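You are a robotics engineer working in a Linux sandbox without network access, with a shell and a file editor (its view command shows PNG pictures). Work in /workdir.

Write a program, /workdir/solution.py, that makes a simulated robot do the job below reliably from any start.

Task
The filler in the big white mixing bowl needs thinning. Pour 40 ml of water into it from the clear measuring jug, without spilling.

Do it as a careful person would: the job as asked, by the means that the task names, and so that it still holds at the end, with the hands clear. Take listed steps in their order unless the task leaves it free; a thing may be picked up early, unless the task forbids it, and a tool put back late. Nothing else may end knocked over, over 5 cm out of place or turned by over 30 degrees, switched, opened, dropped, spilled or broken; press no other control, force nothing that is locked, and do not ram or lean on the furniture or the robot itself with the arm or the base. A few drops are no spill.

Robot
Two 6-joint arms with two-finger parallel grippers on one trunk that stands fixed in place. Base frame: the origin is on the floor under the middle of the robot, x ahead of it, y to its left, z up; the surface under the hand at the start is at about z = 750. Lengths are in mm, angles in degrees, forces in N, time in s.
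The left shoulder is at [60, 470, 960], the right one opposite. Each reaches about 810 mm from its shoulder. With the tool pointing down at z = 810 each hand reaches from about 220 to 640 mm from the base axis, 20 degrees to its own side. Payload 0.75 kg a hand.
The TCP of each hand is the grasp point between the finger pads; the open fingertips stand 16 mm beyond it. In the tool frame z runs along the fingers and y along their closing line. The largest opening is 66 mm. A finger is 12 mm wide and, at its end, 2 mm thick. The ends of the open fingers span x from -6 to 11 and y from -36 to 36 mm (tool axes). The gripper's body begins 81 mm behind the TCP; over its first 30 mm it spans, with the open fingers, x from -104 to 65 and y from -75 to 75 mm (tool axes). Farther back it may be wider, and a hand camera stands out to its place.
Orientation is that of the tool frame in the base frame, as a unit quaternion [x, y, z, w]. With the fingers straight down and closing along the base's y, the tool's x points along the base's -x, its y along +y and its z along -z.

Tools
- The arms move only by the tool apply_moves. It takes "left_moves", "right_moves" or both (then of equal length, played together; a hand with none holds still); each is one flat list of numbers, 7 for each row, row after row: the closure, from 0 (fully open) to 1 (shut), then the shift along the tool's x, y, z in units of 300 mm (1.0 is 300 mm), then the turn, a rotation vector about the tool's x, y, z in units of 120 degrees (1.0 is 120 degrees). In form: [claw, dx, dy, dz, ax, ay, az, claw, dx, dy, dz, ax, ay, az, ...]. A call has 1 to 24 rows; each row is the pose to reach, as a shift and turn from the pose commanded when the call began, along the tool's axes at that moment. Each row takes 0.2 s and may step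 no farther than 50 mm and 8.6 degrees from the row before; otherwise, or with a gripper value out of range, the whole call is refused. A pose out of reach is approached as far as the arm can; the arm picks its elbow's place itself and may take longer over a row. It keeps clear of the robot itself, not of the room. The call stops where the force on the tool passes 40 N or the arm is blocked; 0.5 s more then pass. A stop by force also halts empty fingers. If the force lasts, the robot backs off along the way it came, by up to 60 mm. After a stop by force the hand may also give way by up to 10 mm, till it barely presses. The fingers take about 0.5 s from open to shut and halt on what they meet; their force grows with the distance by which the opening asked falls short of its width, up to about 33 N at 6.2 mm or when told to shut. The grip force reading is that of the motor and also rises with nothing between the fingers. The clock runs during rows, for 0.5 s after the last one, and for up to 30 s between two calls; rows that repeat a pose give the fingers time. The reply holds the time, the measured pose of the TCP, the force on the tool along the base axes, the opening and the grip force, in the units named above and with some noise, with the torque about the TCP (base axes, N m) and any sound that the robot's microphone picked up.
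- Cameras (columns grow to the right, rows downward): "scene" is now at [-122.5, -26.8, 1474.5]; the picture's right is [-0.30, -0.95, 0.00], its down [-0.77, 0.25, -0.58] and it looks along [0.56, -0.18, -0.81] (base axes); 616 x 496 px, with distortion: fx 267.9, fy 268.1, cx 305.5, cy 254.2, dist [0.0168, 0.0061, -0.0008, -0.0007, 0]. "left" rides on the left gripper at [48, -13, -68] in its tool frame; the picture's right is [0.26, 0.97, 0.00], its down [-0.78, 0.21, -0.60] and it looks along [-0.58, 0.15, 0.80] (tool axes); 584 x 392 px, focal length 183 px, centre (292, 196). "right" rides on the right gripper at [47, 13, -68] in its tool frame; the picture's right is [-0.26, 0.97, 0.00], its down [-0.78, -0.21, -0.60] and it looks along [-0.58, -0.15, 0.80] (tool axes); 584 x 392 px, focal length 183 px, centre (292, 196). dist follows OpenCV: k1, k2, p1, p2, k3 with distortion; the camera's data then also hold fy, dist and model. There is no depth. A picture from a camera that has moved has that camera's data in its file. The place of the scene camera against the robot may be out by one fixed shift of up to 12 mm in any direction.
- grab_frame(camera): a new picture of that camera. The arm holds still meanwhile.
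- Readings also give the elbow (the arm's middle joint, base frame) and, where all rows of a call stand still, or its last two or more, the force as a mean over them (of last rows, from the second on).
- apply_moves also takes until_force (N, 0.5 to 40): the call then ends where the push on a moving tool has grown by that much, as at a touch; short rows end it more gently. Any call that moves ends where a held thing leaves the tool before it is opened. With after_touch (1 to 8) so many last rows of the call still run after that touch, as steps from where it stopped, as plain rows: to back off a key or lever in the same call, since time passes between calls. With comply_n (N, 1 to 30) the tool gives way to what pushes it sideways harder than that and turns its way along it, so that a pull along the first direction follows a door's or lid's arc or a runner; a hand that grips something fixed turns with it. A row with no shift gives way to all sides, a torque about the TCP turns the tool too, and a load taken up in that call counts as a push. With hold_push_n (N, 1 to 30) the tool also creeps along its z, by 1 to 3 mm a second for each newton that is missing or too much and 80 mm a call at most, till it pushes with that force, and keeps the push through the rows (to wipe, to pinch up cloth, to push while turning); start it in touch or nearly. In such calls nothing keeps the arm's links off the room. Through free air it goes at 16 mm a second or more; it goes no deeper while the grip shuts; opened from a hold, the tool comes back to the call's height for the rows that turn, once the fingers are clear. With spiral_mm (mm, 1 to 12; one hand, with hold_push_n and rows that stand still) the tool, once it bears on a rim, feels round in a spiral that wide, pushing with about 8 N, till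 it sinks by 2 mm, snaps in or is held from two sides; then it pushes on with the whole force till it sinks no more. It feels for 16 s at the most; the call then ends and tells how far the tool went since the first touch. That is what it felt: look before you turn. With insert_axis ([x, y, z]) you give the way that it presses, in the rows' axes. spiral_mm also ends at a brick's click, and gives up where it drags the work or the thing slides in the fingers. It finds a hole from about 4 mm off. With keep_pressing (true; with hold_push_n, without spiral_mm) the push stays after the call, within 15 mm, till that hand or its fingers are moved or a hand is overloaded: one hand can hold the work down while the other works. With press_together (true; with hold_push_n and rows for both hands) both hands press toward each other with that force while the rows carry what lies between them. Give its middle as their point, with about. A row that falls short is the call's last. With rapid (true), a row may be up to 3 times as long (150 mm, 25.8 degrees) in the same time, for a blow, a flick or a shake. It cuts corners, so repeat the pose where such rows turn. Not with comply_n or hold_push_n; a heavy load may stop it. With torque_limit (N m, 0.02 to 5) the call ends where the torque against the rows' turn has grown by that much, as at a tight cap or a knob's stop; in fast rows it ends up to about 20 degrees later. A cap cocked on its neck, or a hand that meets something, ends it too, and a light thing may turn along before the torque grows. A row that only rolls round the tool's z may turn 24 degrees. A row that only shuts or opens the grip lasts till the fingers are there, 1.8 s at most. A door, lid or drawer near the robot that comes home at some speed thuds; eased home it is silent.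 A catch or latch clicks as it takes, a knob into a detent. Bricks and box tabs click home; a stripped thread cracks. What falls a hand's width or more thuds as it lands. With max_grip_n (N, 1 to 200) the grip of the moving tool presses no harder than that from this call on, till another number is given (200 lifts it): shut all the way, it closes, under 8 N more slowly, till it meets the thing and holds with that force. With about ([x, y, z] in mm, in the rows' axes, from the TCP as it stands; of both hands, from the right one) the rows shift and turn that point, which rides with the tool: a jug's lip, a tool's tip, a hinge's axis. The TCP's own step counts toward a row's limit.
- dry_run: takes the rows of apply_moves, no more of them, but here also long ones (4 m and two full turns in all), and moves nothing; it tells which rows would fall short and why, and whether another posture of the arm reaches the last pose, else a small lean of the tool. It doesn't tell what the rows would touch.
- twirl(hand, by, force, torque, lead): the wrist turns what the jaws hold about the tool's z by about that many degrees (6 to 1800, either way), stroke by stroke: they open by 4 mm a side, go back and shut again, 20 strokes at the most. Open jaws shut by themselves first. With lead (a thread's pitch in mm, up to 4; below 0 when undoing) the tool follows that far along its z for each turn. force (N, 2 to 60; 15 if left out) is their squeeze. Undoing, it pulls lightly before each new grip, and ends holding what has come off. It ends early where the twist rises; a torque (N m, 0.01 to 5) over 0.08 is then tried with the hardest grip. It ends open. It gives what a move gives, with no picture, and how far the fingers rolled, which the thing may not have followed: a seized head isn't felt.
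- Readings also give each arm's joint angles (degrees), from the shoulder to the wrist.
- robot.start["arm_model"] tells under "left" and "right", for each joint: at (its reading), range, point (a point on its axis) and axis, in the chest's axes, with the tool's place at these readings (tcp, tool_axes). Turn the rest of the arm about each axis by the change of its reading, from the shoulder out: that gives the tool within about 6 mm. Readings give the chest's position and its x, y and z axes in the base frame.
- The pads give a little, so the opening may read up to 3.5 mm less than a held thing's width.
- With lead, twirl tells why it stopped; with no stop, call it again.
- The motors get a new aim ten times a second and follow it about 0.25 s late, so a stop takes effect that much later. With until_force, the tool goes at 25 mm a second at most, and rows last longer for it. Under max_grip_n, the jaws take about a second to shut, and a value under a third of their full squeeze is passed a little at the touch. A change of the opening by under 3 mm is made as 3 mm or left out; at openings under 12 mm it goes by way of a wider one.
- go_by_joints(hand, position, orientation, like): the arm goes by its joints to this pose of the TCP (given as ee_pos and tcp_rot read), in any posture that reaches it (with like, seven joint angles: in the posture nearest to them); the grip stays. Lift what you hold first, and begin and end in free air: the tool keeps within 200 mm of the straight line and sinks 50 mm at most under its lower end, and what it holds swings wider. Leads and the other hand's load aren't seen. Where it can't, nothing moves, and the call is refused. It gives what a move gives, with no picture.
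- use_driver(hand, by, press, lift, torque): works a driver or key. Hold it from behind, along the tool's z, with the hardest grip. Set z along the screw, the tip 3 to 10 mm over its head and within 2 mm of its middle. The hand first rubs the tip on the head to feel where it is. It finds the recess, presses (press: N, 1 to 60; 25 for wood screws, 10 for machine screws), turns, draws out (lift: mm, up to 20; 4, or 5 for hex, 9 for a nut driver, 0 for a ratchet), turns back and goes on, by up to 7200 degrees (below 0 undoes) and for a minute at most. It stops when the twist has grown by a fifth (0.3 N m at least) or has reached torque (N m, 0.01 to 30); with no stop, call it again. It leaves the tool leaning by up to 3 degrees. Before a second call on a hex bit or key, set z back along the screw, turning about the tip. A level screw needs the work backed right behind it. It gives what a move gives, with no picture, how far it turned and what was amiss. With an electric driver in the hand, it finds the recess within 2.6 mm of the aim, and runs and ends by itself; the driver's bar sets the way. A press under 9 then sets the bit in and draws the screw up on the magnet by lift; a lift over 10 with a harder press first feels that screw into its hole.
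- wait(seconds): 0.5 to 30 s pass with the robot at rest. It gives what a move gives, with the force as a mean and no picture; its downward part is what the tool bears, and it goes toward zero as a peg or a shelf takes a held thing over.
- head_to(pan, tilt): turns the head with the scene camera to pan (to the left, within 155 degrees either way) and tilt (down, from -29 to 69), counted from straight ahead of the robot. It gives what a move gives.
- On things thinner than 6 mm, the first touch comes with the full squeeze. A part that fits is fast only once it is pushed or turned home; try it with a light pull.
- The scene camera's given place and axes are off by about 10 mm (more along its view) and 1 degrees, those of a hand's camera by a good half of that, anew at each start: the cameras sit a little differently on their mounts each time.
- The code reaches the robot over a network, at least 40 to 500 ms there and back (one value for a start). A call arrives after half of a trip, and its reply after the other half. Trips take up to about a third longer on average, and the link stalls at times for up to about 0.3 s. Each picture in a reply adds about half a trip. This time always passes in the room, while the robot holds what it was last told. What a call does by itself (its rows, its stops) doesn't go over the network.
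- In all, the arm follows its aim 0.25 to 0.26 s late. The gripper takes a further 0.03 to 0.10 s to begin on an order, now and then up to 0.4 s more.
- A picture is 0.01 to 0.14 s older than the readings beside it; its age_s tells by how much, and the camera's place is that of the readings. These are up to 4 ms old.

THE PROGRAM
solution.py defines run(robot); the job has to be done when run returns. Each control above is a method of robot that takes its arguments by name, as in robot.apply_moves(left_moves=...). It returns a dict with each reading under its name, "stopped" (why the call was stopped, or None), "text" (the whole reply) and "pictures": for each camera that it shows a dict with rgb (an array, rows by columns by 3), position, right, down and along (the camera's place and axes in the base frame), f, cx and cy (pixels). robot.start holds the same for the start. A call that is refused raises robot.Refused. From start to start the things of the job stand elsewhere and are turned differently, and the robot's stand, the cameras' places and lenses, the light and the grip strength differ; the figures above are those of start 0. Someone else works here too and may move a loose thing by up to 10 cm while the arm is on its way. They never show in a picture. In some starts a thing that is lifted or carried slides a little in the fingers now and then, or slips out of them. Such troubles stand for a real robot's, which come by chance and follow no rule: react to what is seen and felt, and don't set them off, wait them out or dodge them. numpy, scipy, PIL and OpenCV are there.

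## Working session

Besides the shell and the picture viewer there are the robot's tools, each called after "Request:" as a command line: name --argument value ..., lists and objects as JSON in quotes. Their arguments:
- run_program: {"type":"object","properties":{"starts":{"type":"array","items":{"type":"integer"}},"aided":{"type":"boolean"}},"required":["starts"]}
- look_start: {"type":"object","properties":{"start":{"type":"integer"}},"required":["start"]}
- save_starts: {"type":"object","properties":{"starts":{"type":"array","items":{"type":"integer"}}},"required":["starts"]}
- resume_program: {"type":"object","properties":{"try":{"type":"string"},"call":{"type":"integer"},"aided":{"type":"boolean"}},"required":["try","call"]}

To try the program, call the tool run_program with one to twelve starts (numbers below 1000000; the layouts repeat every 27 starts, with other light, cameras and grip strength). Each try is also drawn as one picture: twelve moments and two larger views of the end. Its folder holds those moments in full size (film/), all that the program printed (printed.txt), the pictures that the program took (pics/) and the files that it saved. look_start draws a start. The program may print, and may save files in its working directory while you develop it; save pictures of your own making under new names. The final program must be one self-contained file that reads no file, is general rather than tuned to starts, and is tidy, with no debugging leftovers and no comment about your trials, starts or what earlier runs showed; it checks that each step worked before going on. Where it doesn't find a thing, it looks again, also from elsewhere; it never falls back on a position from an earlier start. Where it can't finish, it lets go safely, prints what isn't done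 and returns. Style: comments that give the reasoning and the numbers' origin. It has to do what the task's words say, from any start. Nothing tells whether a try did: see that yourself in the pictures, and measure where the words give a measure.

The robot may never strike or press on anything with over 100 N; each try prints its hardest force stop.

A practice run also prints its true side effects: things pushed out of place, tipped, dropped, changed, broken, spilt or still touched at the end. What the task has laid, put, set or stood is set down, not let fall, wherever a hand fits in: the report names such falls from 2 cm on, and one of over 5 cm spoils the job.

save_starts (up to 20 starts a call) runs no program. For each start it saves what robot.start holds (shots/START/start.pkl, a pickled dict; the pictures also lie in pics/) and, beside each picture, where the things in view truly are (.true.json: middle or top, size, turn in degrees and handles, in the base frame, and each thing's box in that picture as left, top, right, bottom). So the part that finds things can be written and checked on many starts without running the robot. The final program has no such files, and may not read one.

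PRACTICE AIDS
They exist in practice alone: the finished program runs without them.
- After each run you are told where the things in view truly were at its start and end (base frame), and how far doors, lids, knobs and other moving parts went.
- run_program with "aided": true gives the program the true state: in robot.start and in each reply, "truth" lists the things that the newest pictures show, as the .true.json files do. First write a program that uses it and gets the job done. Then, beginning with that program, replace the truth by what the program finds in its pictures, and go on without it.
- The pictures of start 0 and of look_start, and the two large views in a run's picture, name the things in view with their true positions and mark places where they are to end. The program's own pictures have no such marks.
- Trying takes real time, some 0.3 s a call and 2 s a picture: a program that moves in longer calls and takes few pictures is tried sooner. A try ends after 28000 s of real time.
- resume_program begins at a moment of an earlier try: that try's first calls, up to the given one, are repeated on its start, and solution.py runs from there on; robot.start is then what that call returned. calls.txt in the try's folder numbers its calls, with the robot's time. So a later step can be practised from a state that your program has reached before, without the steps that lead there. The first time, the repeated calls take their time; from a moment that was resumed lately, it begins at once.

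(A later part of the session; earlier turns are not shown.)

```bash
cd /workdir; ls; ls dev; wc -l dev/vis.py dev/job.py dev/debug.py dev/x8.py dev/x7.py solution.py; cat dev/x8.py
```

```text
dev
pics
runs
shots
solution.py
start0
an.py
base.py
bundle.pkl
crop.py
debug.py
dv.py
e1.py
e2.py
e3.py
e4.py
e5.py
e6.py
e7.py
e8.py
f1.py
f2.py
g1.py
g2.py
geo.py
grid0.png
grid1.png
grid2.png
h1.py
h2.py
h3.py
h4.py
h5.py
h6.py
held.pkl
i1.py
i2.py
i3.py
job.py
job_018.py
job_019.py
job_old.py
m.png
m1.png
m2.png
m3.png
mkres.py
mock.py
mock2.py
mont.py
mont2.py
mt.py
ov.pkl
ov.py
over.pkl
paths.py
pre.pkl
r1.py
r2.py
r3.py
res.py
res119.py
ser.py
shape.pkl
summ.py
t1.py
t2.py
t3.py
t4.py
t5.py
t6.py
t7.py
tip.py
tip2.py
vis.py
vis_019.py
x1.py
x2.py
x3.py
x4.py
x5.py
x6.py
x7.py
x8.py
y1.py
y2.py
z.png
z1.png
zoom.py
  394 dev/vis.py
  464 dev/job.py
   32 dev/debug.py
   23 dev/x8.py
   29 dev/x7.py
  913 solution.py
 1855 total

VARIANTS = {245.4: (28, 80, 14), 255.4: (28, 80, 14), 243.3: (10, 106, 14), 268.8: (10, 106, 14), 228.4: (10, 82, 14), 234.3: (10, 82, 14), 235.3: (10, 103, 30), 230.1: (18, 78, 28)}
def final_grip(self, grip, side, base, axes):
    pitch, z, depth = self.variant
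    a = frame(np.array([0, side * np.cos(np.radians(pitch)), -np.sin(np.radians(pitch))]), -UP)
    grip = np.array([-94.0, 0, z]) + depth * a[:, 2], a
    self.right.go(*hand_pose(grip, base, axes, 40 + depth), step=8, swing=3, rounds=2, within=4)
    return grip
Job.final_grip = final_grip
def experiment(robot):
    job = Job(robot); arm = job.right; job.variant = VARIANTS[round(robot.start["pictures"]["scene"]["f"], 1)]
    job.locate(); axes = jug_axes(job.spout)
    side = 1 if axes[:, 1] @ (job.place + axes @ BAR - arm.shoulder) > 0 else -1
    carry = job.carry
    def first(*a, **k):
        note("grip", side, arm.opening, *job.grip, job.home); job.picture("right"); job.carry = carry; carry(*a, **k); job.picture("right")
    job.carry = first
    job.take(side); job.picture("right"); base, axes = job.home; print(job.variant, side)
    for k in range(30):
        shift = [(60, -80, 150), (30, -40, 70), (0, 0, 150)][k % 3]
        job.carry(base + shift, axes, step=18, rounds=0); job.picture("right")
    job.stand = job.place, job.spout; job.put_away()
run = logged(experiment)
```

```bash
cd /workdir; cat dev/job.py
```

```text
WRIST = 199.8
SHOULDER = {"left": np.array([60.0, 470.0, 960.0]), "right": np.array([60.0, -470.0, 960.0])}
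CAMERA = {"left": np.array([47.5, -12.7, -67.3]), "right": np.array([47.5, 12.6, -68.2])}
PARK = {"left": np.array([330.0, 380.0, 1090.0]), "right": np.array([330.0, -420.0, 1090.0])}
DOWN = np.diag([-1.0, 1.0, -1.0])
BAR = np.array([-94.0, 0.0, 103.0])
LIP = np.array([69.5, 0.0, 145.0])
RIM = 831.0
GRIPPED = 2.5, 14
AMOUNT, NEAR = 40.0, 3.5


class Trouble(Exception):
    """A step did not work."""


class Blocked(Trouble):
    """A move was stopped."""


def frame(z, x):
    z = unit(z)
    x = unit(x - z * (x @ z))
    return np.column_stack([x, np.cross(z, x), z])


def wrist(tcp, tool):
    return tcp - WRIST * tool[:, 2]


def jug_axes(spout, tilt=0.0):
    return turn(spout * UP) @ turn([0, tilt, 0])


def lean(axes):
    return np.degrees(np.arccos(np.clip(axes[2, 2], -1, 1)))


class Arm:
    def __init__(self, robot, side):
        self.robot, self.side, self.shoulder = robot, side, SHOULDER[side]
        self.claw, self.holds = 0.0, False
        self.note(robot.start)
        self.let_be()

    def note(self, reply):
        self.tcp = np.array(reply[self.side + "_ee_pos"], float)
        self.tool = Rotation.from_quat(reply[self.side + "_tcp_rot"]).as_matrix()
        self.opening = reply[self.side + "_gripper_width"]
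        self.time = reply["time"]

    def let_be(self):
        self.aim_tcp, self.aim_tool = self.tcp, self.tool
        self.droop, self.twist = np.zeros(3), np.eye(3)

    def rest(self, seconds):
        self.note(self.robot.wait(seconds=seconds))

    def play(self, poses, **options):
        for first in range(0, len(poses), 24):
            rows = []
            for tcp, tool in poses[first:first + 24]:
                rows += [self.claw, *(tcp - self.aim_tcp) @ self.aim_tool / 300, *turn_vector(self.aim_tool.T @ tool) / 120]
            reply = self.robot.apply_moves(**{self.side + "_moves": [float(v) for v in rows]}, **options)
            self.note(reply)
            self.aim_tcp, self.aim_tool = tcp, tool
            if reply["stopped"]:
                self.let_be()
            if self.holds and (self.opening < GRIPPED[0] or "left the tool" in (reply["stopped"] or "")):
                self.holds = False
                raise Trouble("the jug slipped out of the fingers")
            if reply["stopped"]:
                raise Blocked(f"the {self.side} arm was stopped ({reply['stopped']})")

    def glide(self, centre, tool, step, swing, hold=1, **options):
        start, change = wrist(self.aim_tcp, self.aim_tool), turn_vector(tool @ self.aim_tool.T)
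        count = int(max(np.linalg.norm(centre - start) / step, np.linalg.norm(change) / swing)) + 1
        poses = []
        for part in np.linspace(0, 1, count + 1)[1:]:
            axes = turn(part * change) @ self.aim_tool
            poses.append((start + part * (centre - start) + WRIST * axes[:, 2], axes))
        self.play(poses + poses[-1:] * hold, **options)

    def go(self, tcp, tool, step=15, swing=3, rounds=2, within=4):
        centre = wrist(tcp, tool)
        try:
            self.glide(centre + self.droop, self.twist @ tool, step, swing)
        except Blocked:
            self.glide(centre, tool, step / 3, swing / 3)
        for _ in range(rounds):
            if np.linalg.norm(tcp - self.tcp) < within and np.linalg.norm(turn_vector(tool @ self.tool.T)) < within / 4:
                break
            self.droop = self.droop + 0.8 * (centre - wrist(self.tcp, self.tool))
            self.twist = turn(0.8 * turn_vector(tool @ self.tool.T)) @ self.twist
            self.go(tcp, tool, 5, 1, rounds=0)

    def set_jaws(self, opening):
        self.claw = 1 - opening / 66
        self.play([(self.aim_tcp, self.aim_tool)] * 3)

    def drawn_in(self, tcp, tool, reach=535):
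        """The pose, shifted level toward the shoulder as far as is needed to keep the wrist within reach."""
        out = wrist(tcp, tool) - self.shoulder
        excess = np.hypot(*out[:2]) - np.sqrt(reach ** 2 - out[2] ** 2)
        return tcp - max(excess, 0) * level_dir(heading(out)), tool

    def reach(self, tcp, tool):
        return np.linalg.norm(wrist(tcp, tool) - self.shoulder)

    def viewpoint(self, target, bearing, elevation, distance, skew=0):
        away = turn(bearing * UP) @ turn([0, -elevation, 0])[:, 0]
        tool = turn(-skew * UP) @ frame(-away, -UP) @ turn([0, 17, 0])
        return target + distance * away - tool @ CAMERA[self.side], tool

    def look_from(self, tcp, tool):
        self.go(*self.drawn_in(tcp, tool, 555), step=30, swing=6, rounds=0)

    def park(self):
        self.go(PARK[self.side], DOWN, step=30, swing=6, rounds=0)


GAUGE = [("side", "dark", 1), ("water1", "blue", 1), ("water1", "line", 0.5), ("water2", "blue", 0.5), ("water2", "line", 0.5), ("floor", "line", 0.5), ("floor", "tint", 0.5),
         ("base", "dark", 0.5), ("handle", "dark", 1), ("handle", "line", 0.5), ("ticks", "red", 0.7), ("figures", "red", 0.7)]
VIEWS = ((-4, 38, 270), (-18, 36, 214), (-18, 31, 207), (-4, 29, 205), (10, 31, 207), (6, 37, 215))
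PITCH = 28
TICKS = 76


def volume(level):
    low, high = 47.84 + 10.03 * 3.67 / 145, 47.84 + 10.03 * level / 145
    return np.pi * (high ** 3 - low ** 3) / (3 * 10.03 / 145) / 1000


def capacity(tilt):
    z = np.linspace(3.67, 145, 200)
    r = 47.84 + 10.03 * z / 145
    c = np.clip(((z - 145) / np.tan(np.radians(tilt))[:, None] + 67) / r, -1, 1)
    return (r * r * (np.arccos(c) - c * np.sqrt(1 - c * c))).mean(1) * (145 - 3.67) / 1000


TILTS = np.arange(85, 5, -0.25)
CAPACITY = capacity(TILTS)


def brim_tilt(water):
    return np.interp(water, CAPACITY, TILTS)


def planned_grip(side):
    c, s = np.cos(np.radians(PITCH)), np.sin(np.radians(PITCH))
    axes = frame(np.array([0, side * c, -s]), -UP)
    return BAR + 14 * axes[:, 2], axes


def hand_pose(grip, base, axes, back=0.0):
    tool = axes @ grip[1]
    return base + axes @ grip[0] - back * tool[:, 2], tool


class Job:
    def __init__(self, robot):
        self.robot, self.rng = robot, np.random.default_rng(0)
        self.left, self.right = Arm(robot, "left"), Arm(robot, "right")
        self.mount, self.level, self.origin = None, 32.0, None
        self.poured, self.dipped, self.near_jug = 0.0, False, False

    def picture(self, camera):
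        data = self.robot.grab_frame(camera=camera)["pictures"][camera]
        if camera != "right":
            return Picture(data, gap=3 if camera == "scene" else 5)
        if self.mount is None:
            picture, arm = Picture(data), self.right
            self.mount = Fit(picture, Fingers(picture, arm.tcp, arm.tool, arm.opening), self.rng).state
        return calibrated(data, self.mount)

    def spot_bowl(self, picture, middle, reach):
        place = scan(picture, lambda place: Bowl([*place, RIM], [5, 5, 1]), middle, reach)[0][1]
        start = np.r_[place, RIM]
        model = Bowl(start, np.full(3, 4.0))
        model.prior += np.outer(start - picture.eye, start - picture.eye) * 0.04 ** 2
        return Fit(picture, model, self.rng, widest=2)

    def survey(self, pan):
        self.left.park()
        self.right.park()
        self.robot.head_to(pan=pan, tilt=50)
        picture = self.room = self.picture("scene")
        seen = self.spot_bowl(picture, np.array([600.0, -80.0]), 300)
        if seen.merit < 40:
            return []
        self.bowl = seen.state
        places = []
        for _, place in scan(picture, lambda place: Jug(picture, np.r_[place, TABLE], np.eye(3), 35, np.ones(9), ABOVE), np.array([400.0, -50.0]), 300):
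            if 220 < place[0] < 620 and all(np.linalg.norm(place - other) > 130 for other in places + [self.bowl[:2]]):
                places.append(place)
        picture.maps.clear()
        return places[:2]

    def overview(self, place, bearings):
        self.right.claw = 0.0
        for bearing in bearings:
            self.right.look_from(*self.right.viewpoint(np.r_[place[:2], TABLE + 70], bearing, 55, 290))
            picture = self.picture("right")
            guess = scan(picture, lambda place: Jug(picture, np.r_[place, TABLE], np.eye(3), self.level, np.ones(9), ABOVE), place, 120, blur=3)[0][1]
            body = Fit(picture, Jug(picture, np.r_[guess, TABLE], np.eye(3), self.level, [8, 8, 5, .3, .3, .1, 8, .05, .05], ABOVE, 2.0), self.rng, widest=6)
            if body.merit < 30:
                continue
            place, axes = body.model.pose(body.state)
            spread, angles = [2, 2, 2, .3, .3, 3, 2, .05, .05], np.arange(0, 360, 3)
            turned = [Jug(picture, place, axes @ jug_axes(a), body.state[6], spread, FACING) for a in angles]
            merits = np.array([score(picture, model, model.expected)[0] for model in turned])
            best = merits.argmax()
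            if merits[best] < max(merits[np.abs(wrapped(angles - angles[best])) > 25].max() + 4, 10):
                continue
            seen = Fit(picture, Jug(picture, place, turned[best].axes, body.state[6], spread, ABOVE + FACING, 0.5), self.rng, widest=3)
            base, axes = seen.model.pose(seen.state)
            self.place, self.spout = np.r_[base[:2], TABLE], heading(axes[:, 0])
            if self.origin is None:
                self.origin, self.level = self.place, seen.state[6]
            return True
        return False

    def locate(self):
        if self.origin is not None and self.overview(self.place, (285, 245, 205)):
            return
        for pan in (-4, -25, 15):
            if any(self.overview(place, (200, 240, 280)) for place in self.survey(pan)):
                return
        raise Trouble("the bowl and the standing jug were not found")

    def gauge_view(self, base, spout, aside, elevation, distance):
        return self.left.viewpoint(base + 33 * UP, spout + TICKS + aside, elevation, distance, 32)

    def suits(self, place, spout, slack):
        return (abs(spout - 40) < 24 and place[0] > 334 - slack
                and self.right.reach(*hand_pose(planned_grip(1), place, jug_axes(spout))) < 480 + slack
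                and self.left.reach(*self.gauge_view(place, spout, *VIEWS[2])) < 545 + slack)

    def plan_stand(self, side):
        def darkest(place):
            ring = self.room.project(place + 75 * level_dir(np.arange(0, 360, 10)))
            return np.percentile(sample(self.room.channels["table"], ring[None]), 8)

        steps = [np.array([x, y, 0]) for x in range(-200, 201, 20) for y in range(-200, 201, 20)]
        bare = np.percentile(self.room.channels["table"], 92) - 0.5
        for place in self.origin + sorted(steps, key=np.linalg.norm):
            if np.linalg.norm((place - self.bowl)[:2]) > 260 and darkest(place) > bare:
                for spout in (40, 32):
                    if self.suits(place, spout, 0) and self.right.reach(*hand_pose(planned_grip(side), place, jug_axes(spout))) < 500:
                        return place, spout
        raise Trouble("there is no free place within reach to stand the jug")

    def gauge(self):
        base, axes, level = self.place, jug_axes(self.spout), self.level
        spread, wobble, levels = [14, 14, 12, .3, .3, 4, 4, .05, .05], 3.0, []
        self.left.claw = 0.9
        for view in VIEWS:
            self.left.look_from(*self.gauge_view(base, self.spout, *view))
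            picture = self.picture("left")
            seen = Fit(picture, Jug(picture, base, axes, level, spread, GAUGE, wobble), self.rng, tries=2 if levels else 5)
            if seen.merit > 35:
                base, axes = seen.model.pose(seen.state)
                levels.append(seen.state[6])
                spread, wobble, level = [4, 4, 4, .5, .5, 1.5, 2, .05, .05], 1.0, np.median(levels)
            elif not levels:
                break
        self.left.look_from(*self.gauge_view(base, self.spout, -10, 45, 370))
        agreed = [other for other in levels if abs(other - level) < 0.6]
        if len(agreed) >= 4:
            self.level = np.mean(agreed)
            return volume(self.level)

    def measure(self):
        for _ in range(5):
            self.locate()
            if not self.suits(self.place, self.spout, 45):
                self.left.park()
                axes = jug_axes(self.spout)
                self.handle(1 if axes[:, 1] @ (self.place + axes @ BAR - self.right.shoulder) > 0 else -1)
            elif water := self.gauge():
                return water
        raise Trouble("the water in the jug could not be measured")

    def handle(self, side, work=None):
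        self.stand = self.plan_stand(side)
        try:
            self.take(side)
            if work:
                work()
        except Trouble as trouble:
            print(f"Starting over, since {trouble}.")
        self.put_away()

    def take(self, side):
        arm, grip = self.right, planned_grip(side)
        base, axes = self.place, jug_axes(self.spout)
        arm.claw = 1 - 30 / 66
        tcp, tool = hand_pose(grip, base + 110 * UP, axes, 90)
        arm.go(*arm.drawn_in(tcp, tool @ turn([0, 35, 0]), 550), step=25, swing=6, rounds=0)
        self.near_jug = True
        spread, wobble = [10, 10, 10, .3, .3, 3, 3, .05, .05], 2.5
        for back in (125, 55, 55, 55):
            arm.go(*hand_pose(grip, base, axes, back), step=14, swing=4, rounds=3 if back == 55 else 1, within=3 if back == 55 else 12)
            picture = self.picture("right")
            seen = Fit(picture, Jug(picture, base, axes, self.level, spread, BESIDE, wobble), self.rng, tries=2 if back == 55 else 3)
            if seen.merit < (15 if back == 55 else 28):
                raise Trouble("the jug's handle is not where it was seen")
            base, axes = seen.model.pose(seen.state)
            spread, wobble = [3, 3, 3, .5, .5, 1, 1, .05, .05], 0.5
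            if back == 55 and np.linalg.norm(hand_pose(grip, base, axes, back)[0] - arm.tcp) < 4:
                break
        grip = self.final_grip(grip, side, base, axes)
        arm.go(*hand_pose(grip, base, axes, 25), step=8, rounds=1, within=4)
        arm.go(*hand_pose(grip, base, axes), step=8, rounds=2, within=3)
        arm.set_jaws(0)
        if not GRIPPED[0] < arm.opening < GRIPPED[1]:
            raise Trouble("the fingers did not shut on the handle")
        arm.holds, self.side, self.home = True, side, (base, axes)
        self.grip = (arm.tcp - base) @ axes, axes.T @ arm.tool
        self.carry(base + 30 * UP, axes, step=6, rounds=1, within=10)
        arm.go(*self.aloft(base, axes), step=15, rounds=0)

    def final_grip(self, grip, side, base, axes):
        return grip

    def jug(self):
        axes = self.right.tool @ self.grip[1].T
        return self.right.tcp - axes @ self.grip[0], axes

    def carry(self, base, axes, **pace):
        self.right.go(*self.right.drawn_in(*hand_pose(self.grip, base, axes), 560), **pace)

    def aloft(self, base, axes):
        return self.right.drawn_in(*hand_pose(self.grip, base + 150 * UP, axes))

    def swing_over(self, *there):
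        """Where the hand must pass from one side of the forearm to the other, it does so high and far out."""
        arm = self.right
        outward = [(wrist(*pose) - arm.shoulder) * [1, 1, 0] for pose in ((arm.tcp, arm.tool), there)]
        if np.cross(outward[0], arm.tool[:, 2])[2] * np.cross(outward[1], there[1][:, 2])[2] < 0:
            bearing = heading(outward[0] + outward[1])
            tool = jug_axes(bearing - 90 * self.side) @ self.grip[1]
            arm.go(arm.shoulder + 470 * level_dir(bearing) + 175 * UP + WRIST * tool[:, 2], tool, step=20, swing=4, rounds=0)
        arm.go(*there, step=20, swing=4, rounds=0)

    def put_down(self):
        arm, (base, axes), (place, spout) = self.right, self.home, self.stand
        if self.tilt() > 25:
            arm.go(*self.pour_pose(12, 80), swing=4, rounds=0)
        grip_height = hand_pose(self.grip, base, axes)[0][2]
        axes = turn((spout - heading(axes[:, 0])) * UP) @ axes
        hanging = axes @ turn([0, -4, 0])
        base = np.r_[place[:2], base[2]] + (axes - hanging) @ BAR
        self.swing_over(*self.aloft(base, hanging))
        self.carry(base + 75 * UP, hanging, rounds=1, within=8)
        self.carry(base + 45 * UP, hanging, step=10, rounds=0)
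        self.place = place
        for _ in range(4):
            height = arm.tcp[2]
            with suppress(Blocked):
                arm.glide(wrist(arm.aim_tcp, arm.aim_tool) - (height - grip_height + 30) * UP, arm.aim_tool, 5, 3, 0, until_force=7)
            if arm.tcp[2] < grip_height + 8 or arm.tcp[2] > height - 3:
                break
        self.touched(arm.tcp[2] - grip_height)
        arm.holds = False

    def touched(self, height):
        pass

    def put_away(self):
        arm = self.right
        for _ in range(3):
            if arm.holds:
                with suppress(Trouble):
                    self.put_down()
        if arm.holds:
            raise Trouble("the jug could not be set down")
        if self.near_jug:
            arm.set_jaws(30)
            away = -level_dir(heading(arm.tool[:, 2]))
            arm.go(arm.tcp + 55 * away + 5 * UP, arm.tool, step=10, rounds=0)
            arm.go(*arm.drawn_in(arm.tcp + 25 * away + 100 * UP, arm.tool), step=25, rounds=0)
            self.near_jug = False

    def pour_pose(self, tilt, rise=0.0):
        """The wrist stays where it brings the lip over the bowl at 65 degrees."""
        arm = self.right
        spout = heading(self.bowl - arm.shoulder) - 70
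        axes = jug_axes(spout, 65)
        lip = np.r_[self.bowl[:2], RIM + 115 + rise] - 12 * level_dir(spout)
        tool = jug_axes(spout, tilt) @ self.grip[1]
        centre = wrist(*hand_pose(self.grip, lip - axes @ LIP, axes))
        return arm.drawn_in(centre + WRIST * tool[:, 2], tool, np.clip(np.linalg.norm(centre - arm.shoulder) - 40, 535, 570))

    def tilt(self):
        return lean(self.jug()[1])

    def tip(self, angles):
        arm, axis = self.right, self.jug()[1][:, 1]
        tools = [turn(angle * axis) @ arm.aim_tool for angle in angles]
        arm.play([(wrist(arm.aim_tcp, arm.aim_tool) + WRIST * tool[:, 2], tool) for tool in tools])

    def over_bowl(self, tilt):
        arm = self.right
        self.swing_over(*self.pour_pose(15, 80))
        for _ in range(3):
            arm.go(*self.pour_pose(tilt, 95), rounds=1, within=12)
            seen = self.spot_bowl(self.picture("scene"), self.bowl, 120)
            if seen.merit < 35:
                break
            if np.linalg.norm((seen.state - self.bowl)[:2]) < 25:
                return
            self.bowl = seen.state
        raise Trouble("the bowl is not where it was seen")

    def pour(self, water):
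        arm, brim = self.right, brim_tilt(water)
        self.over_bowl(brim - 26)
        self.frames = []
        for step in range(5):
            arm.go(*self.pour_pose(brim - 24 + 2 * step, 80 - 20 * step), step=10, swing=1, rounds=0)
            self.snap()
        for short in (12, 8.5, 5, 2):
            missing = brim - short - self.lead(water) - self.tilt()
            if missing > 1:
                self.tip([*ramp(0, missing, 0.8), missing])
                self.snap()
        base, axes = self.jug()
        if np.linalg.norm((base + axes @ LIP - self.bowl)[:2]) > 70:
            raise Trouble("the spout does not reach far enough over the bowl")
        peak = brim + self.excess() - self.lead(water) - self.tilt()
        self.dipped = True
        self.tip([*ramp(0, peak, 1), *[peak] * 3, *ramp(peak, -6, 1.5)])
        self.after(peak)

    def do(self):
        water = self.measure()
        for _ in range(ROUNDS):
            self.dipped = False
            self.handle(1, lambda: self.pour(water))
            before, water = water, self.measure()
            if self.dipped:
                self.poured += before - water
            if self.poured > AMOUNT - NEAR:
                return
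        raise Trouble("too many dips fell short")

    def finish(self):
        self.put_away()
        self.left.park()
        self.right.park()


ROUNDS = 8


def ramp(start, end, step):
    return np.linspace(start, end, int(abs(end - start) / step) + 2)[1:]


def wrapped(degrees):
    return (degrees + 180) % 360 - 180
```

```bash
cd /workdir; cat dev/vis.py; cat dev/debug.py; cat dev/x7.py
```

```text
from contextlib import suppress

import cv2
import numpy as np
from scipy.spatial.transform import Rotation

cv2.setNumThreads(1)

UP = np.array([0.0, 0.0, 1.0])
TABLE = 750.0


def unit(v):
    v = np.asarray(v, float)
    return v / np.linalg.norm(v, axis=-1, keepdims=True)


def level_dir(degrees):
    a = np.radians(degrees)
    return np.stack([np.cos(a), np.sin(a), 0 * a], -1)


def heading(v):
    return np.degrees(np.arctan2(v[1], v[0]))


def turn(vector):
    """Rotation matrix (or matrices) of a rotation vector in degrees."""
    return Rotation.from_rotvec(vector, degrees=True).as_matrix()


def turn_vector(matrix):
    return Rotation.from_matrix(matrix).as_rotvec(degrees=True)


def smooth(image, sigma):
    return cv2.GaussianBlur(image, (0, 0), sigma) if sigma else image


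def sample(image, uv):
    return cv2.remap(image, uv.astype(np.float32), None, cv2.INTER_LINEAR, borderValue=0)


def coarseness(blur):
    return 4 if blur >= 4 else 2 if blur >= 2 else 1


# name: (channel, slope per pixel that counts half, does the sign matter)
CUES = {"finger": ("plain", 0.03, True), "dark": ("table", 0.012, True), "line": ("light", 0.015, False),
        "blue": ("blue", 0.005, True), "bright": ("light", 0.015, True), "tint": ("blue", 0.005, False), "red": ("red", 0.05, True)}


class Picture:
    def __init__(self, data, gap=5):
        left, _, right = np.linalg.svd([data["right"], data["down"], data["along"]])
        self.axes = left @ right
        self.eye = np.array(data["position"], float)
        self.focal = np.array([data["f"], data.get("fy", data["f"])])
        self.centre = np.array([data["cx"], data["cy"]]) - 0.5
        self.dist = data.get("dist", [0, 0])[:2]
        self.rgb = data["rgb"]
        red, green, blue = cv2.split(np.log(smooth(data["rgb"].astype(np.float32), 0.7) + 10))
        light = (red + green + blue) / 3
        disc = cv2.getStructuringElement(cv2.MORPH_ELLIPSE, (gap, gap))
        table = cv2.morphologyEx(light, cv2.MORPH_CLOSE, disc)
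        redness = red - green
        self.lit = cv2.erode((table > np.percentile(table, 92) - 0.75).astype(np.float32), np.ones((gap, gap)))
        self.channels = {"plain": np.exp(light - np.percentile(light, 92)), "light": light, "table": table, "blue": smooth(green - blue, 0.7),
                         "red": smooth(redness, 0.4) - cv2.morphologyEx(smooth(redness, 1.0), cv2.MORPH_OPEN, np.ones((7, 7)))}
        self.maps = {}

    def project(self, points):
        local = (points - self.eye) @ self.axes.T
        xy = local[..., :2] / np.maximum(local[..., 2:], 5)
        if any(self.dist):
            r2 = np.minimum((xy ** 2).sum(-1, keepdims=True), 3)
            xy = xy * (1 + self.dist[0] * r2 + self.dist[1] * r2 ** 2)
        return xy * self.focal + self.centre

    def slope(self, cue):
        if cue not in self.maps:
            channel = self.channels[CUES[cue][0]]
            if cue == "red":
                self.maps[cue] = channel - smooth(channel, 3)
            else:
                slope = np.dstack([cv2.Scharr(channel, -1, 1, 0), cv2.Scharr(channel, -1, 0, 1)]) / 32
                self.maps[cue] = slope * self.lit[..., None] if cue == "dark" else slope
        return self.maps[cue]

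    def harmonics(self, cue, blur):
        if (cue, blur) not in self.maps:
            _, half, signed = CUES[cue]
            if blur:
                scale = 1 / coarseness(blur)
                maps = [(k, smooth(cv2.resize(m, None, fx=scale, fy=scale, interpolation=cv2.INTER_AREA), blur * scale) * max(1, blur))
                        for k, m in self.harmonics(cue, 0)]
            elif cue == "red":
                red = self.channels["red"].clip(0) ** 2
                red = red / (cv2.dilate(red, np.ones((3, 3))) + half ** 2)
                maps = [(0, np.dstack([red - smooth(red, 8), 0 * red]))]
            else:
                slope = self.slope(cue)
                size = np.hypot(slope[..., 0], slope[..., 1])
                angle = np.arctan2(slope[..., 1], slope[..., 0])
                strength = size ** 2 / (cv2.dilate(size, np.ones((3, 3))) ** 2 + half ** 2)
                maps = [(k, np.dstack([np.cos(k * angle), np.sin(k * angle)]) * (w * strength)[..., None])
                        for k, w in zip((1, 3, 5) if signed else (2, 4, 6), (0.45, 0.35, 0.2))]
            self.maps[cue, blur] = maps
        return self.maps[cue, blur]


class Outline:
    """Short strokes: where they are, how they run, and what should be seen there."""

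    def __init__(self):
        self.points, self.runs = np.zeros((0, 3)), np.zeros((0, 3))
        self.cues, self.parts, self.weights = np.zeros(0, "U8"), np.zeros(0, "U8"), np.zeros(0)

    def add(self, part, line, cue, weight=1.0):
        line = np.asarray(line, float)
        n = len(line) - 1
        self.points = np.vstack([self.points, (line[1:] + line[:-1]) / 2])
        self.runs = np.vstack([self.runs, np.diff(line, axis=0)])
        self.cues = np.append(self.cues, [cue] * n)
        self.parts = np.append(self.parts, [part] * n)
        self.weights = np.append(self.weights, np.full(n, weight))


def normals(picture, model, state, outline):
    """Picture places of the strokes, and their unit normals toward the brighter (bluer) side."""
    uv = picture.project(model.place(state[None], outline, outline.points))[0]
    ahead = picture.project(model.place(state[None], outline, outline.points + 0.1 * outline.runs))[0]
    run = unit(ahead - uv + 1e-9)
    return uv, np.column_stack([-run[:, 1], run[:, 0]])


def support(picture, model, states, outline, blur, normal):
    """How well each stroke is borne out (-1 to 1), for each state."""
    uv = (picture.project(model.place(states, outline, outline.points)) + 0.5) / coarseness(blur) - 0.5
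    angle = np.arctan2(normal[..., 1], normal[..., 0])
    result = np.zeros(uv.shape[:2])
    for cue in set(outline.cues):
        own = outline.cues == cue
        for k, image in picture.harmonics(cue, blur):
            value = sample(image, uv[:, own])
            result[:, own] += value[..., 0] * np.cos(k * angle[..., own]) + value[..., 1] * np.sin(k * angle[..., own])
    return result


def score(picture, model, state, blur=0.7):
    outline = model.outline(picture, state)
    found = support(picture, model, state[None], outline, blur, normals(picture, model, state, outline)[1])[0]
    return float(found @ outline.weights), {str(part): round(float(found[outline.parts == part].mean()),2) for part in sorted(set(outline.parts))}


def search(picture, model, state, spread, rng, blurs=(4, 4, 4, 3, 3, 2, 2, 2, 1.3, 1.3, 1.3, 0.7, 0.7, 0.7), count=500):
    """Cross-entropy search: draw states, keep the best, draw again around those, on ever sharper maps."""
    weight = np.linalg.inv(model.prior)
    for blur in blurs:
        outline = model.outline(picture, state)
        states = rng.multivariate_normal(state, spread, count, method="cholesky")
        away = states - model.expected
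        scores = support(picture, model, states, outline, blur, normals(picture, model, state, outline)[1]) @ outline.weights
        scores -= 0.5 * ((away @ weight) * away).sum(1)
        best = states[np.argsort(-scores)[:count // 12]]
        spread = 0.3 * spread + 0.7 * (best - state).T @ (best - state) / len(best)
        state = best.mean(0)
    return state


def edge_offsets(picture, outline, uv, normal, reach):
    """Distance along each stroke's normal to the nearest fitting edge, and how clear that edge is (0 to 1)."""
    steps = np.arange(-3 * reach, 3 * reach + 0.1, 0.2)
    run = np.column_stack([normal[:, 1], -normal[:, 0]])
    offset, clear = np.zeros(len(uv)), np.zeros(len(uv))
    for cue in set(outline.cues):
        own = outline.cues == cue
        _, half, signed = CUES[cue]
        places = uv[own, None] + steps[:, None] * normal[own, None]
        value = np.mean([sample(picture.slope(cue), places + s * run[own, None]) for s in (-1.5, 0, 1.5)], 0)
        if cue != "red":
            across = (value * normal[own, None]).sum(-1)
            value = (across if signed else np.abs(across)) * across ** 2 / ((value ** 2).sum(-1) + 1e-12)
        strength = value.clip(0) / (np.abs(value) + half)
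        peak = (value[:, 1:-1] > value[:, :-2]) & (value[:, 1:-1] >= value[:, 2:])
        merit = peak * strength[:, 1:-1] * np.exp(-0.5 * (steps[1:-1] / reach) ** 2)
        row, best = np.arange(own.sum()), merit.argmax(1) + 1
        before, at, after = (value[row, best + k] for k in (-1, 0, 1))
        offset[own] = steps[best] + 0.1 * (after - before) / np.maximum(2 * at - before - after, 1e-9)
        clear[own] = (merit.max(1) > 0) * strength[row, best] ** 2
    return offset * (clear > 0), clear


def refine(picture, model, state, reaches=(2, 1.5, 1.2, 1, 1, 1)):
    """Robust least squares on the strokes' distances to the edges; gives the state and its covariance."""
    weight = np.linalg.inv(model.prior)
    nudge = 0.01 * np.sqrt(np.diag(model.prior))
    for reach in reaches:
        outline = model.outline(picture, state)
        uv, normal = normals(picture, model, state, outline)
        offset, clear = edge_offsets(picture, outline, uv, normal, reach)
        moved = picture.project(model.place(state + np.diag(nudge), outline, outline.points))
        jacobian = ((moved - uv) * normal).sum(-1).T / nudge
        change = np.zeros(len(state))
        for _ in range(4):
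            miss = offset - jacobian @ change
            trust = outline.weights * clear / (1 + (miss / (0.5 * reach)) ** 2) ** 2 / 0.6 ** 2
            information = jacobian.T @ (trust[:, None] * jacobian) + weight
            change = np.linalg.solve(information, jacobian.T @ (trust * offset) - weight @ (state - model.expected))
        state = state + change
    return state, np.linalg.inv(information)


# Outline of one open fingertip as the hand camera sees it, in the tool frame; the other is its mirror image.
FINGERTIP = np.array([(13.3, 44.6, -8), (9, 33, 15.6), (-1.5, 33, 15.6), (-8.5, 34.6, -8)])


class Fingers:
    """State: how far the camera truly sits from its stated place (3, camera axes) and how it is turned (3)."""

    def __init__(self, picture, tcp, tool, opening=66.0):
        self.picture, self.tcp, self.tool, self.opening = picture, tcp, tool, opening
        self.expected = np.zeros(6)
        self.prior = np.diag([4, 4, 9, 0.5, 0.5, 0.5]) ** 2

    def outline(self, picture, state):
        outline = Outline()
        for corners in (FINGERTIP.copy(), FINGERTIP[::-1] * [1, -1, 1]):
            corners[:, 1] -= np.sign(corners[:, 1]) * (66 - self.opening) / 2
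            for start, end, pieces in zip(corners, corners[1:], (12, 4, 12)):
                outline.add("finger", np.linspace(start, end, pieces + 1) @ self.tool.T + self.tcp, "finger")
        return outline

    def place(self, states, outline, points):
        eye, axes = self.picture.eye, self.picture.axes
        local = (points - eye) @ axes.T - states[:, None, :3]
        return local @ turn(states[:, 3:]) @ axes + eye


SH = dict(r0=49.35, r1=59.2, wall=2.15, floor=4.0, rb=47.3, rc=48.6, zc=0.4, sp=10.5, spw=24.5, a0=66.3, a1=83.9, b1=75.8,
          z1=20.5, z2=36.4, z3=51.9, z4=66.7, z5=80.8, z6=94.5, z7=107.7, z8=120.6, ha=5.6, hb=11.5, hp=2.55,
          hx0=-60., hz0=130.4, hx1=-72., hz1=130.8, hx2=-81.5, hz2=130., hx3=-91.5, hz3=123.5, hx4=-95., hz4=113., hx5=-94.3, hz5=100., hx6=-91.4, hz6=32., tail=25.3)
HEIGHT = 145.0
PIVOT = np.array([0, 0, 60.0])


def radius(z):
    return SH["r0"] + (SH["r1"] - SH["r0"]) * z / HEIGHT


def on_wall(angle, z, inset=0.0):
    angle, z = np.broadcast_arrays(angle, z)
    return level_dir(angle) * (radius(z) - inset)[:, None] + z[:, None] * UP


def spout(angle):
    w = np.clip(1 - np.abs((angle + 180) % 360 - 180) / SH["spw"], 0, 1)
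    return SH["sp"] * w * w * (3 - 2 * w)


def resample(corners, pieces):
    corners = np.asarray(corners, float)
    return np.vstack([np.linspace(a, b, n, endpoint=False) for a, b, n in zip(corners, corners[1:], pieces)] + [corners[-1:]])


class Jug:
    """State: place of PIVOT (3), turn from the expected axes (3), water level on the axis, its slope in degrees (2)."""

    def __init__(self, picture, base, axes, level, spread, looks, camera_turn=0.0):
        self.axes, self.looks = axes, looks
        self.expected = np.r_[base + axes @ PIVOT, 0, 0, 0, level, 0, 0]
        lever = np.zeros((9, 3))
        lever[:3] = np.cross(np.eye(3), self.expected[:3] - picture.eye).T * np.radians(1)
        lever[3:6] = np.eye(3)
        self.prior = np.diag(spread) ** 2 + camera_turn ** 2 * lever @ lever.T

    def pose(self, state):
        axes = turn(state[3:6]) @ self.axes
        return state[:3] - axes @ PIVOT, axes

    def place(self, states, outline, points):
        afloat = np.char.startswith(outline.parts, "water")
        local = np.repeat((points - PIVOT)[None], len(states), 0)
        local[:, afloat, 2] += states[:, 6:7] + np.tan(np.radians(states[:, 7:9])) @ points[afloat, :2].T
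        return local @ (turn(states[:, 3:6]) @ self.axes).transpose(0, 2, 1) + states[:, None, :3]

    def outline(self, picture, state):
        base, axes = self.pose(state)
        eye = (picture.eye - base) @ axes
        facing = heading(eye)
        half = np.degrees(np.arccos(np.clip(radius(eye[2]) / np.hypot(*eye[:2]), -0.9, 0.95)))
        near = facing + np.linspace(-half, half, 25)
        far = facing + np.linspace(half, 360 - half, 31)
        whole = np.r_[near, far[1:]]
        z = np.linspace(4, 140, 21)
        surface = state[6] + radius(state[6]) * level_dir(whole)[:, :2] @ np.tan(np.radians(state[7:9]))
        water = on_wall(whole, surface, SH["wall"]) * [1, 1, 0]
        rim = on_wall(whole, HEIGHT, -spout(whole))
        lines = {"side": [on_wall(facing + half, z), on_wall(facing - half, z[::-1])],
                 "water1": [water[:25]], "water2": [water[24:]],
                 "floor": [level_dir(near) * SH["rb"] + SH["floor"] * UP],
                 "base": [level_dir(near) * SH["rc"] + SH["zc"] * UP],
                 "rim1": [rim[:25][::-1]], "rim2": [rim[24:]]}
        beak = np.linspace(-24, 24, 9)
        lines["spout"] = [on_wall(beak, HEIGHT, -spout(beak))]
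        path = resample([(SH[f"hx{i}"], 0, SH[f"hz{i}"]) for i in range(7)], (2, 2, 2, 2, 2, 10))
        run = unit(np.gradient(path, axis=0))
        out = np.cross(run, [0, 1, 0])
        side = unit(np.cross(run, eye - path))
        u, v, p = SH["ha"] * (side * out).sum(1), SH["hb"] * side[:, 1], SH["hp"]
        q = p / (p - 1)
        size = (np.abs(u) ** q + np.abs(v) ** q) ** (1 / q)
        bulge = (SH["ha"] * np.sign(u) * np.abs(u / size) ** (q - 1))[:, None] * out
        bulge[:, 1] += SH["hb"] * np.sign(v) * np.abs(v / size) ** (q - 1)
        tip = path[-1] + run[-1] * (SH["hz6"] - SH["tail"])
        lines["handle"] = [path + bulge, (path - bulge)[::-1],
                           [path[-1] + bulge[-1], tip + 0.6 * bulge[-1], tip - 0.6 * bulge[-1], path[-1] - bulge[-1]]]
        marks = [SH[f"z{i}"] for i in range(1, 9)]
        lines["ticks"] = [on_wall(np.linspace(SH["a0"], SH["a1" if i % 2 else "b1"], 7 if i % 2 else 4), z) for i, z in enumerate(marks)]
        lines["figures"] = [on_wall(np.linspace(88, 104, 5), z) for z in marks[1::2]]
        outline = Outline()
        for part, cue, weight in self.looks:
            for line in lines[part]:
                outline.add(part, line, cue, weight)
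        return outline


ABOVE = [("side", "dark", 1), ("water1", "dark", 0.7), ("water2", "dark", 1), ("base", "dark", 1), ("rim1", "dark", 0.5), ("rim2", "dark", 0.5)]
FACING = [("handle", "dark", 1), ("handle", "line", 0.5), ("spout", "line", 1), ("ticks", "red", 1), ("figures", "red", 2)]


def calibrated(data, mount):
    picture = Picture(data)
    picture.eye = picture.eye + mount[:3] @ picture.axes
    picture.axes = turn(mount[3:]).T @ picture.axes
    return picture


BESIDE = [("side", "dark", 1), ("water1", "line", 0.5), ("water2", "line", 0.5), ("water1", "blue", 0.5), ("floor", "line", 0.5),
          ("handle", "dark", 1.5), ("handle", "line", 1), ("ticks", "red", 0.5), ("figures", "red", 0.5)]
HELD = [("side", "dark", 0.5), ("water1", "blue", 1), ("water2", "blue", 0.7), ("water2", "line", 0.3), ("floor", "line", 0.5), ("floor", "tint", 0.5),
        ("ticks", "red", 1)]


class Bowl:
    """State: the middle of the rim (3)."""

    def __init__(self, middle, spread):
        self.expected = np.array(middle, float)
        self.prior = np.diag(spread) ** 2

    def outline(self, picture, state):
        ring = level_dir(np.linspace(0, 360, 49))
        outline = Outline()
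        for cue in ("bright", "blue"):
            outline.add("outer", BW[0] * ring[::-1] - BW[2] * UP, cue)
            outline.add("inner", BW[1] * ring, cue)
        return outline

    def place(self, states, outline, points):
        return points + states[:, None]


BW = [122.5, 107., 1.]


def scan(picture, standing, middle, reach, tile=60, blur=1.3):
    """Places on the table around middle, best first, where the model standing(place) fits the picture."""
    def square(half, step):
        ticks = np.arange(-half, half + 1, step)
        return np.stack(np.meshgrid(ticks, ticks), -1).reshape(-1, 2)

    found, grid = [], square(tile / 2, 4)
    for place in middle[:2] + square(reach, tile):
        model = standing(place)
        outline = model.outline(picture, model.expected)
        states = np.tile(model.expected, (len(grid), 1))
        states[:, :2] += grid
        scores = support(picture, model, states, outline, blur, normals(picture, model, model.expected, outline)[1]) @ outline.weights
        found.append((scores.max(), tuple(states[scores.argmax(), :2])))
    return [(merit, np.array(place)) for merit, place in sorted(found, reverse=True)]


class Fit:
    """The best of a few searches for a model in a picture."""

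    def __init__(self, picture, model, rng, widest=8, tries=2):
        blurs = [b for b in (8, 8, 6, 6, 4, 4, 4, 3, 3, 2, 2, 2, 1.3, 1.3, 1.3, 0.7, 0.7) if b <= widest]
        self.model, self.merit = model, -np.inf
        for _ in range(tries):
            state, spread = refine(picture, model, search(picture, model, model.expected, model.prior, rng, blurs))
            merit, parts = score(picture, model, state)
            if merit > self.merit:
                self.state, self.spread, self.merit, self.parts = state, spread, merit, parts


import pickle, sys, traceback
np.set_printoptions(precision=1, suppress=True, linewidth=200)
LOG = {"pics": [], "calls": [], "fits": [], "notes": []}
class Spy:
    def __init__(s, robot): s.robot = robot; s.start = robot.start; s.Refused = robot.Refused; s.last = robot.start
    def __getattr__(s, name):
        def call(**kw):
            r = getattr(s.robot, name)(**kw)
            if name == "grab_frame":
                c = kw["camera"]; d = dict(r["pictures"][c]); d["rgb"] = cv2.imencode(".png", d["rgb"])[1]
                LOG["pics"].append((c, d, dict(s.last, truth=r.get("truth"), call=len(LOG["calls"]))))
            else:
                s.last = {k: v for k, v in r.items() if k not in ("pictures", "truth")}
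            LOG["calls"].append((name, sys._getframe(1).f_code.co_name, {k: v for k, v in r.items() if k not in ("pictures", "truth")}))
            return r
        return call
_init = Fit.__init__
def _fit(s, picture, model, *a, **k):
    _init(s, picture, model, *a, **k)
    d = dict(kind=type(model).__name__, where=sys._getframe(1).f_code.co_name, pic=len(LOG["pics"]) - 1, eye=picture.eye.copy(), cam=picture.axes.copy(), state=s.state, spread=s.spread, merit=s.merit, parts=s.parts,
             model={k: v for k, v in vars(model).items() if k != "picture"})
    LOG["fits"].append(d)
Fit.__init__ = _fit
def note(*a): LOG["notes"].append((len(LOG["calls"]), len(LOG["pics"]), a))
def logged(f):
    def run(robot):
        try: f(Spy(robot))
        except Exception: print([(f.name, f.lineno) for f in traceback.extract_tb(sys.exc_info()[2])][1:], repr(sys.exc_info()[1])[:150])
        finally: pickle.dump(LOG, open("log.pkl", "wb"))
    return run

def true_tilt():
    j = [t for t in LOG["pics"][-1][2]["truth"] or [] if "jug" in t["name"]]
    return j[0].get("tilt", 0) if j else np.nan
def touched(self, height):
    self.picture("right"); note("touch", height)
def snap(self):
    self.picture("right"); self.frames.append((len(LOG["pics"]) - 1, true_tilt() - self.tilt()))
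def lead(self, water): return np.nanmean([f[1] for f in self.frames[-6:]])
def excess(self):
    want = AMOUNT - self.poured; want = 0.8 * want if want > 12 else want
    self.over = np.interp(want, [1, 2.7, 6.6, 24, 31, 40], [2, 2.7, 3.5, 5, 5.6, 6.5]) + self.dice.normal(0, 0.3)
    return self.over
def after(self, peak):
    frames = list(self.frames); self.snap()
    note("dip", self.over, peak, self.lead(0), frames, self.frames[-1], self.right.opening)
_take, _gauge, _stand = Job.take, Job.gauge, Job.plan_stand
def take(self, side):
    _take(self, side); note("grip", side, self.right.opening, *self.grip, self.home)
def gauge(self):
    water = _gauge(self); note("level", water, self.level); print("water", water and round(water, 1), "at", round(self.left.time)); return water
def plan_stand(self, side):
    stand = _stand(self, side); note("stand", *stand); return stand
for f in (touched, snap, lead, excess, after, take, gauge, plan_stand): setattr(Job, f.__name__, f)
ROUNDS = 3
def experiment(robot):
    job = Job(robot); job.dice = np.random.default_rng(int(robot.start["pictures"]["scene"]["rgb"].sum() % 100000))
    job.do(); job.finish()
run = logged(experiment)
```

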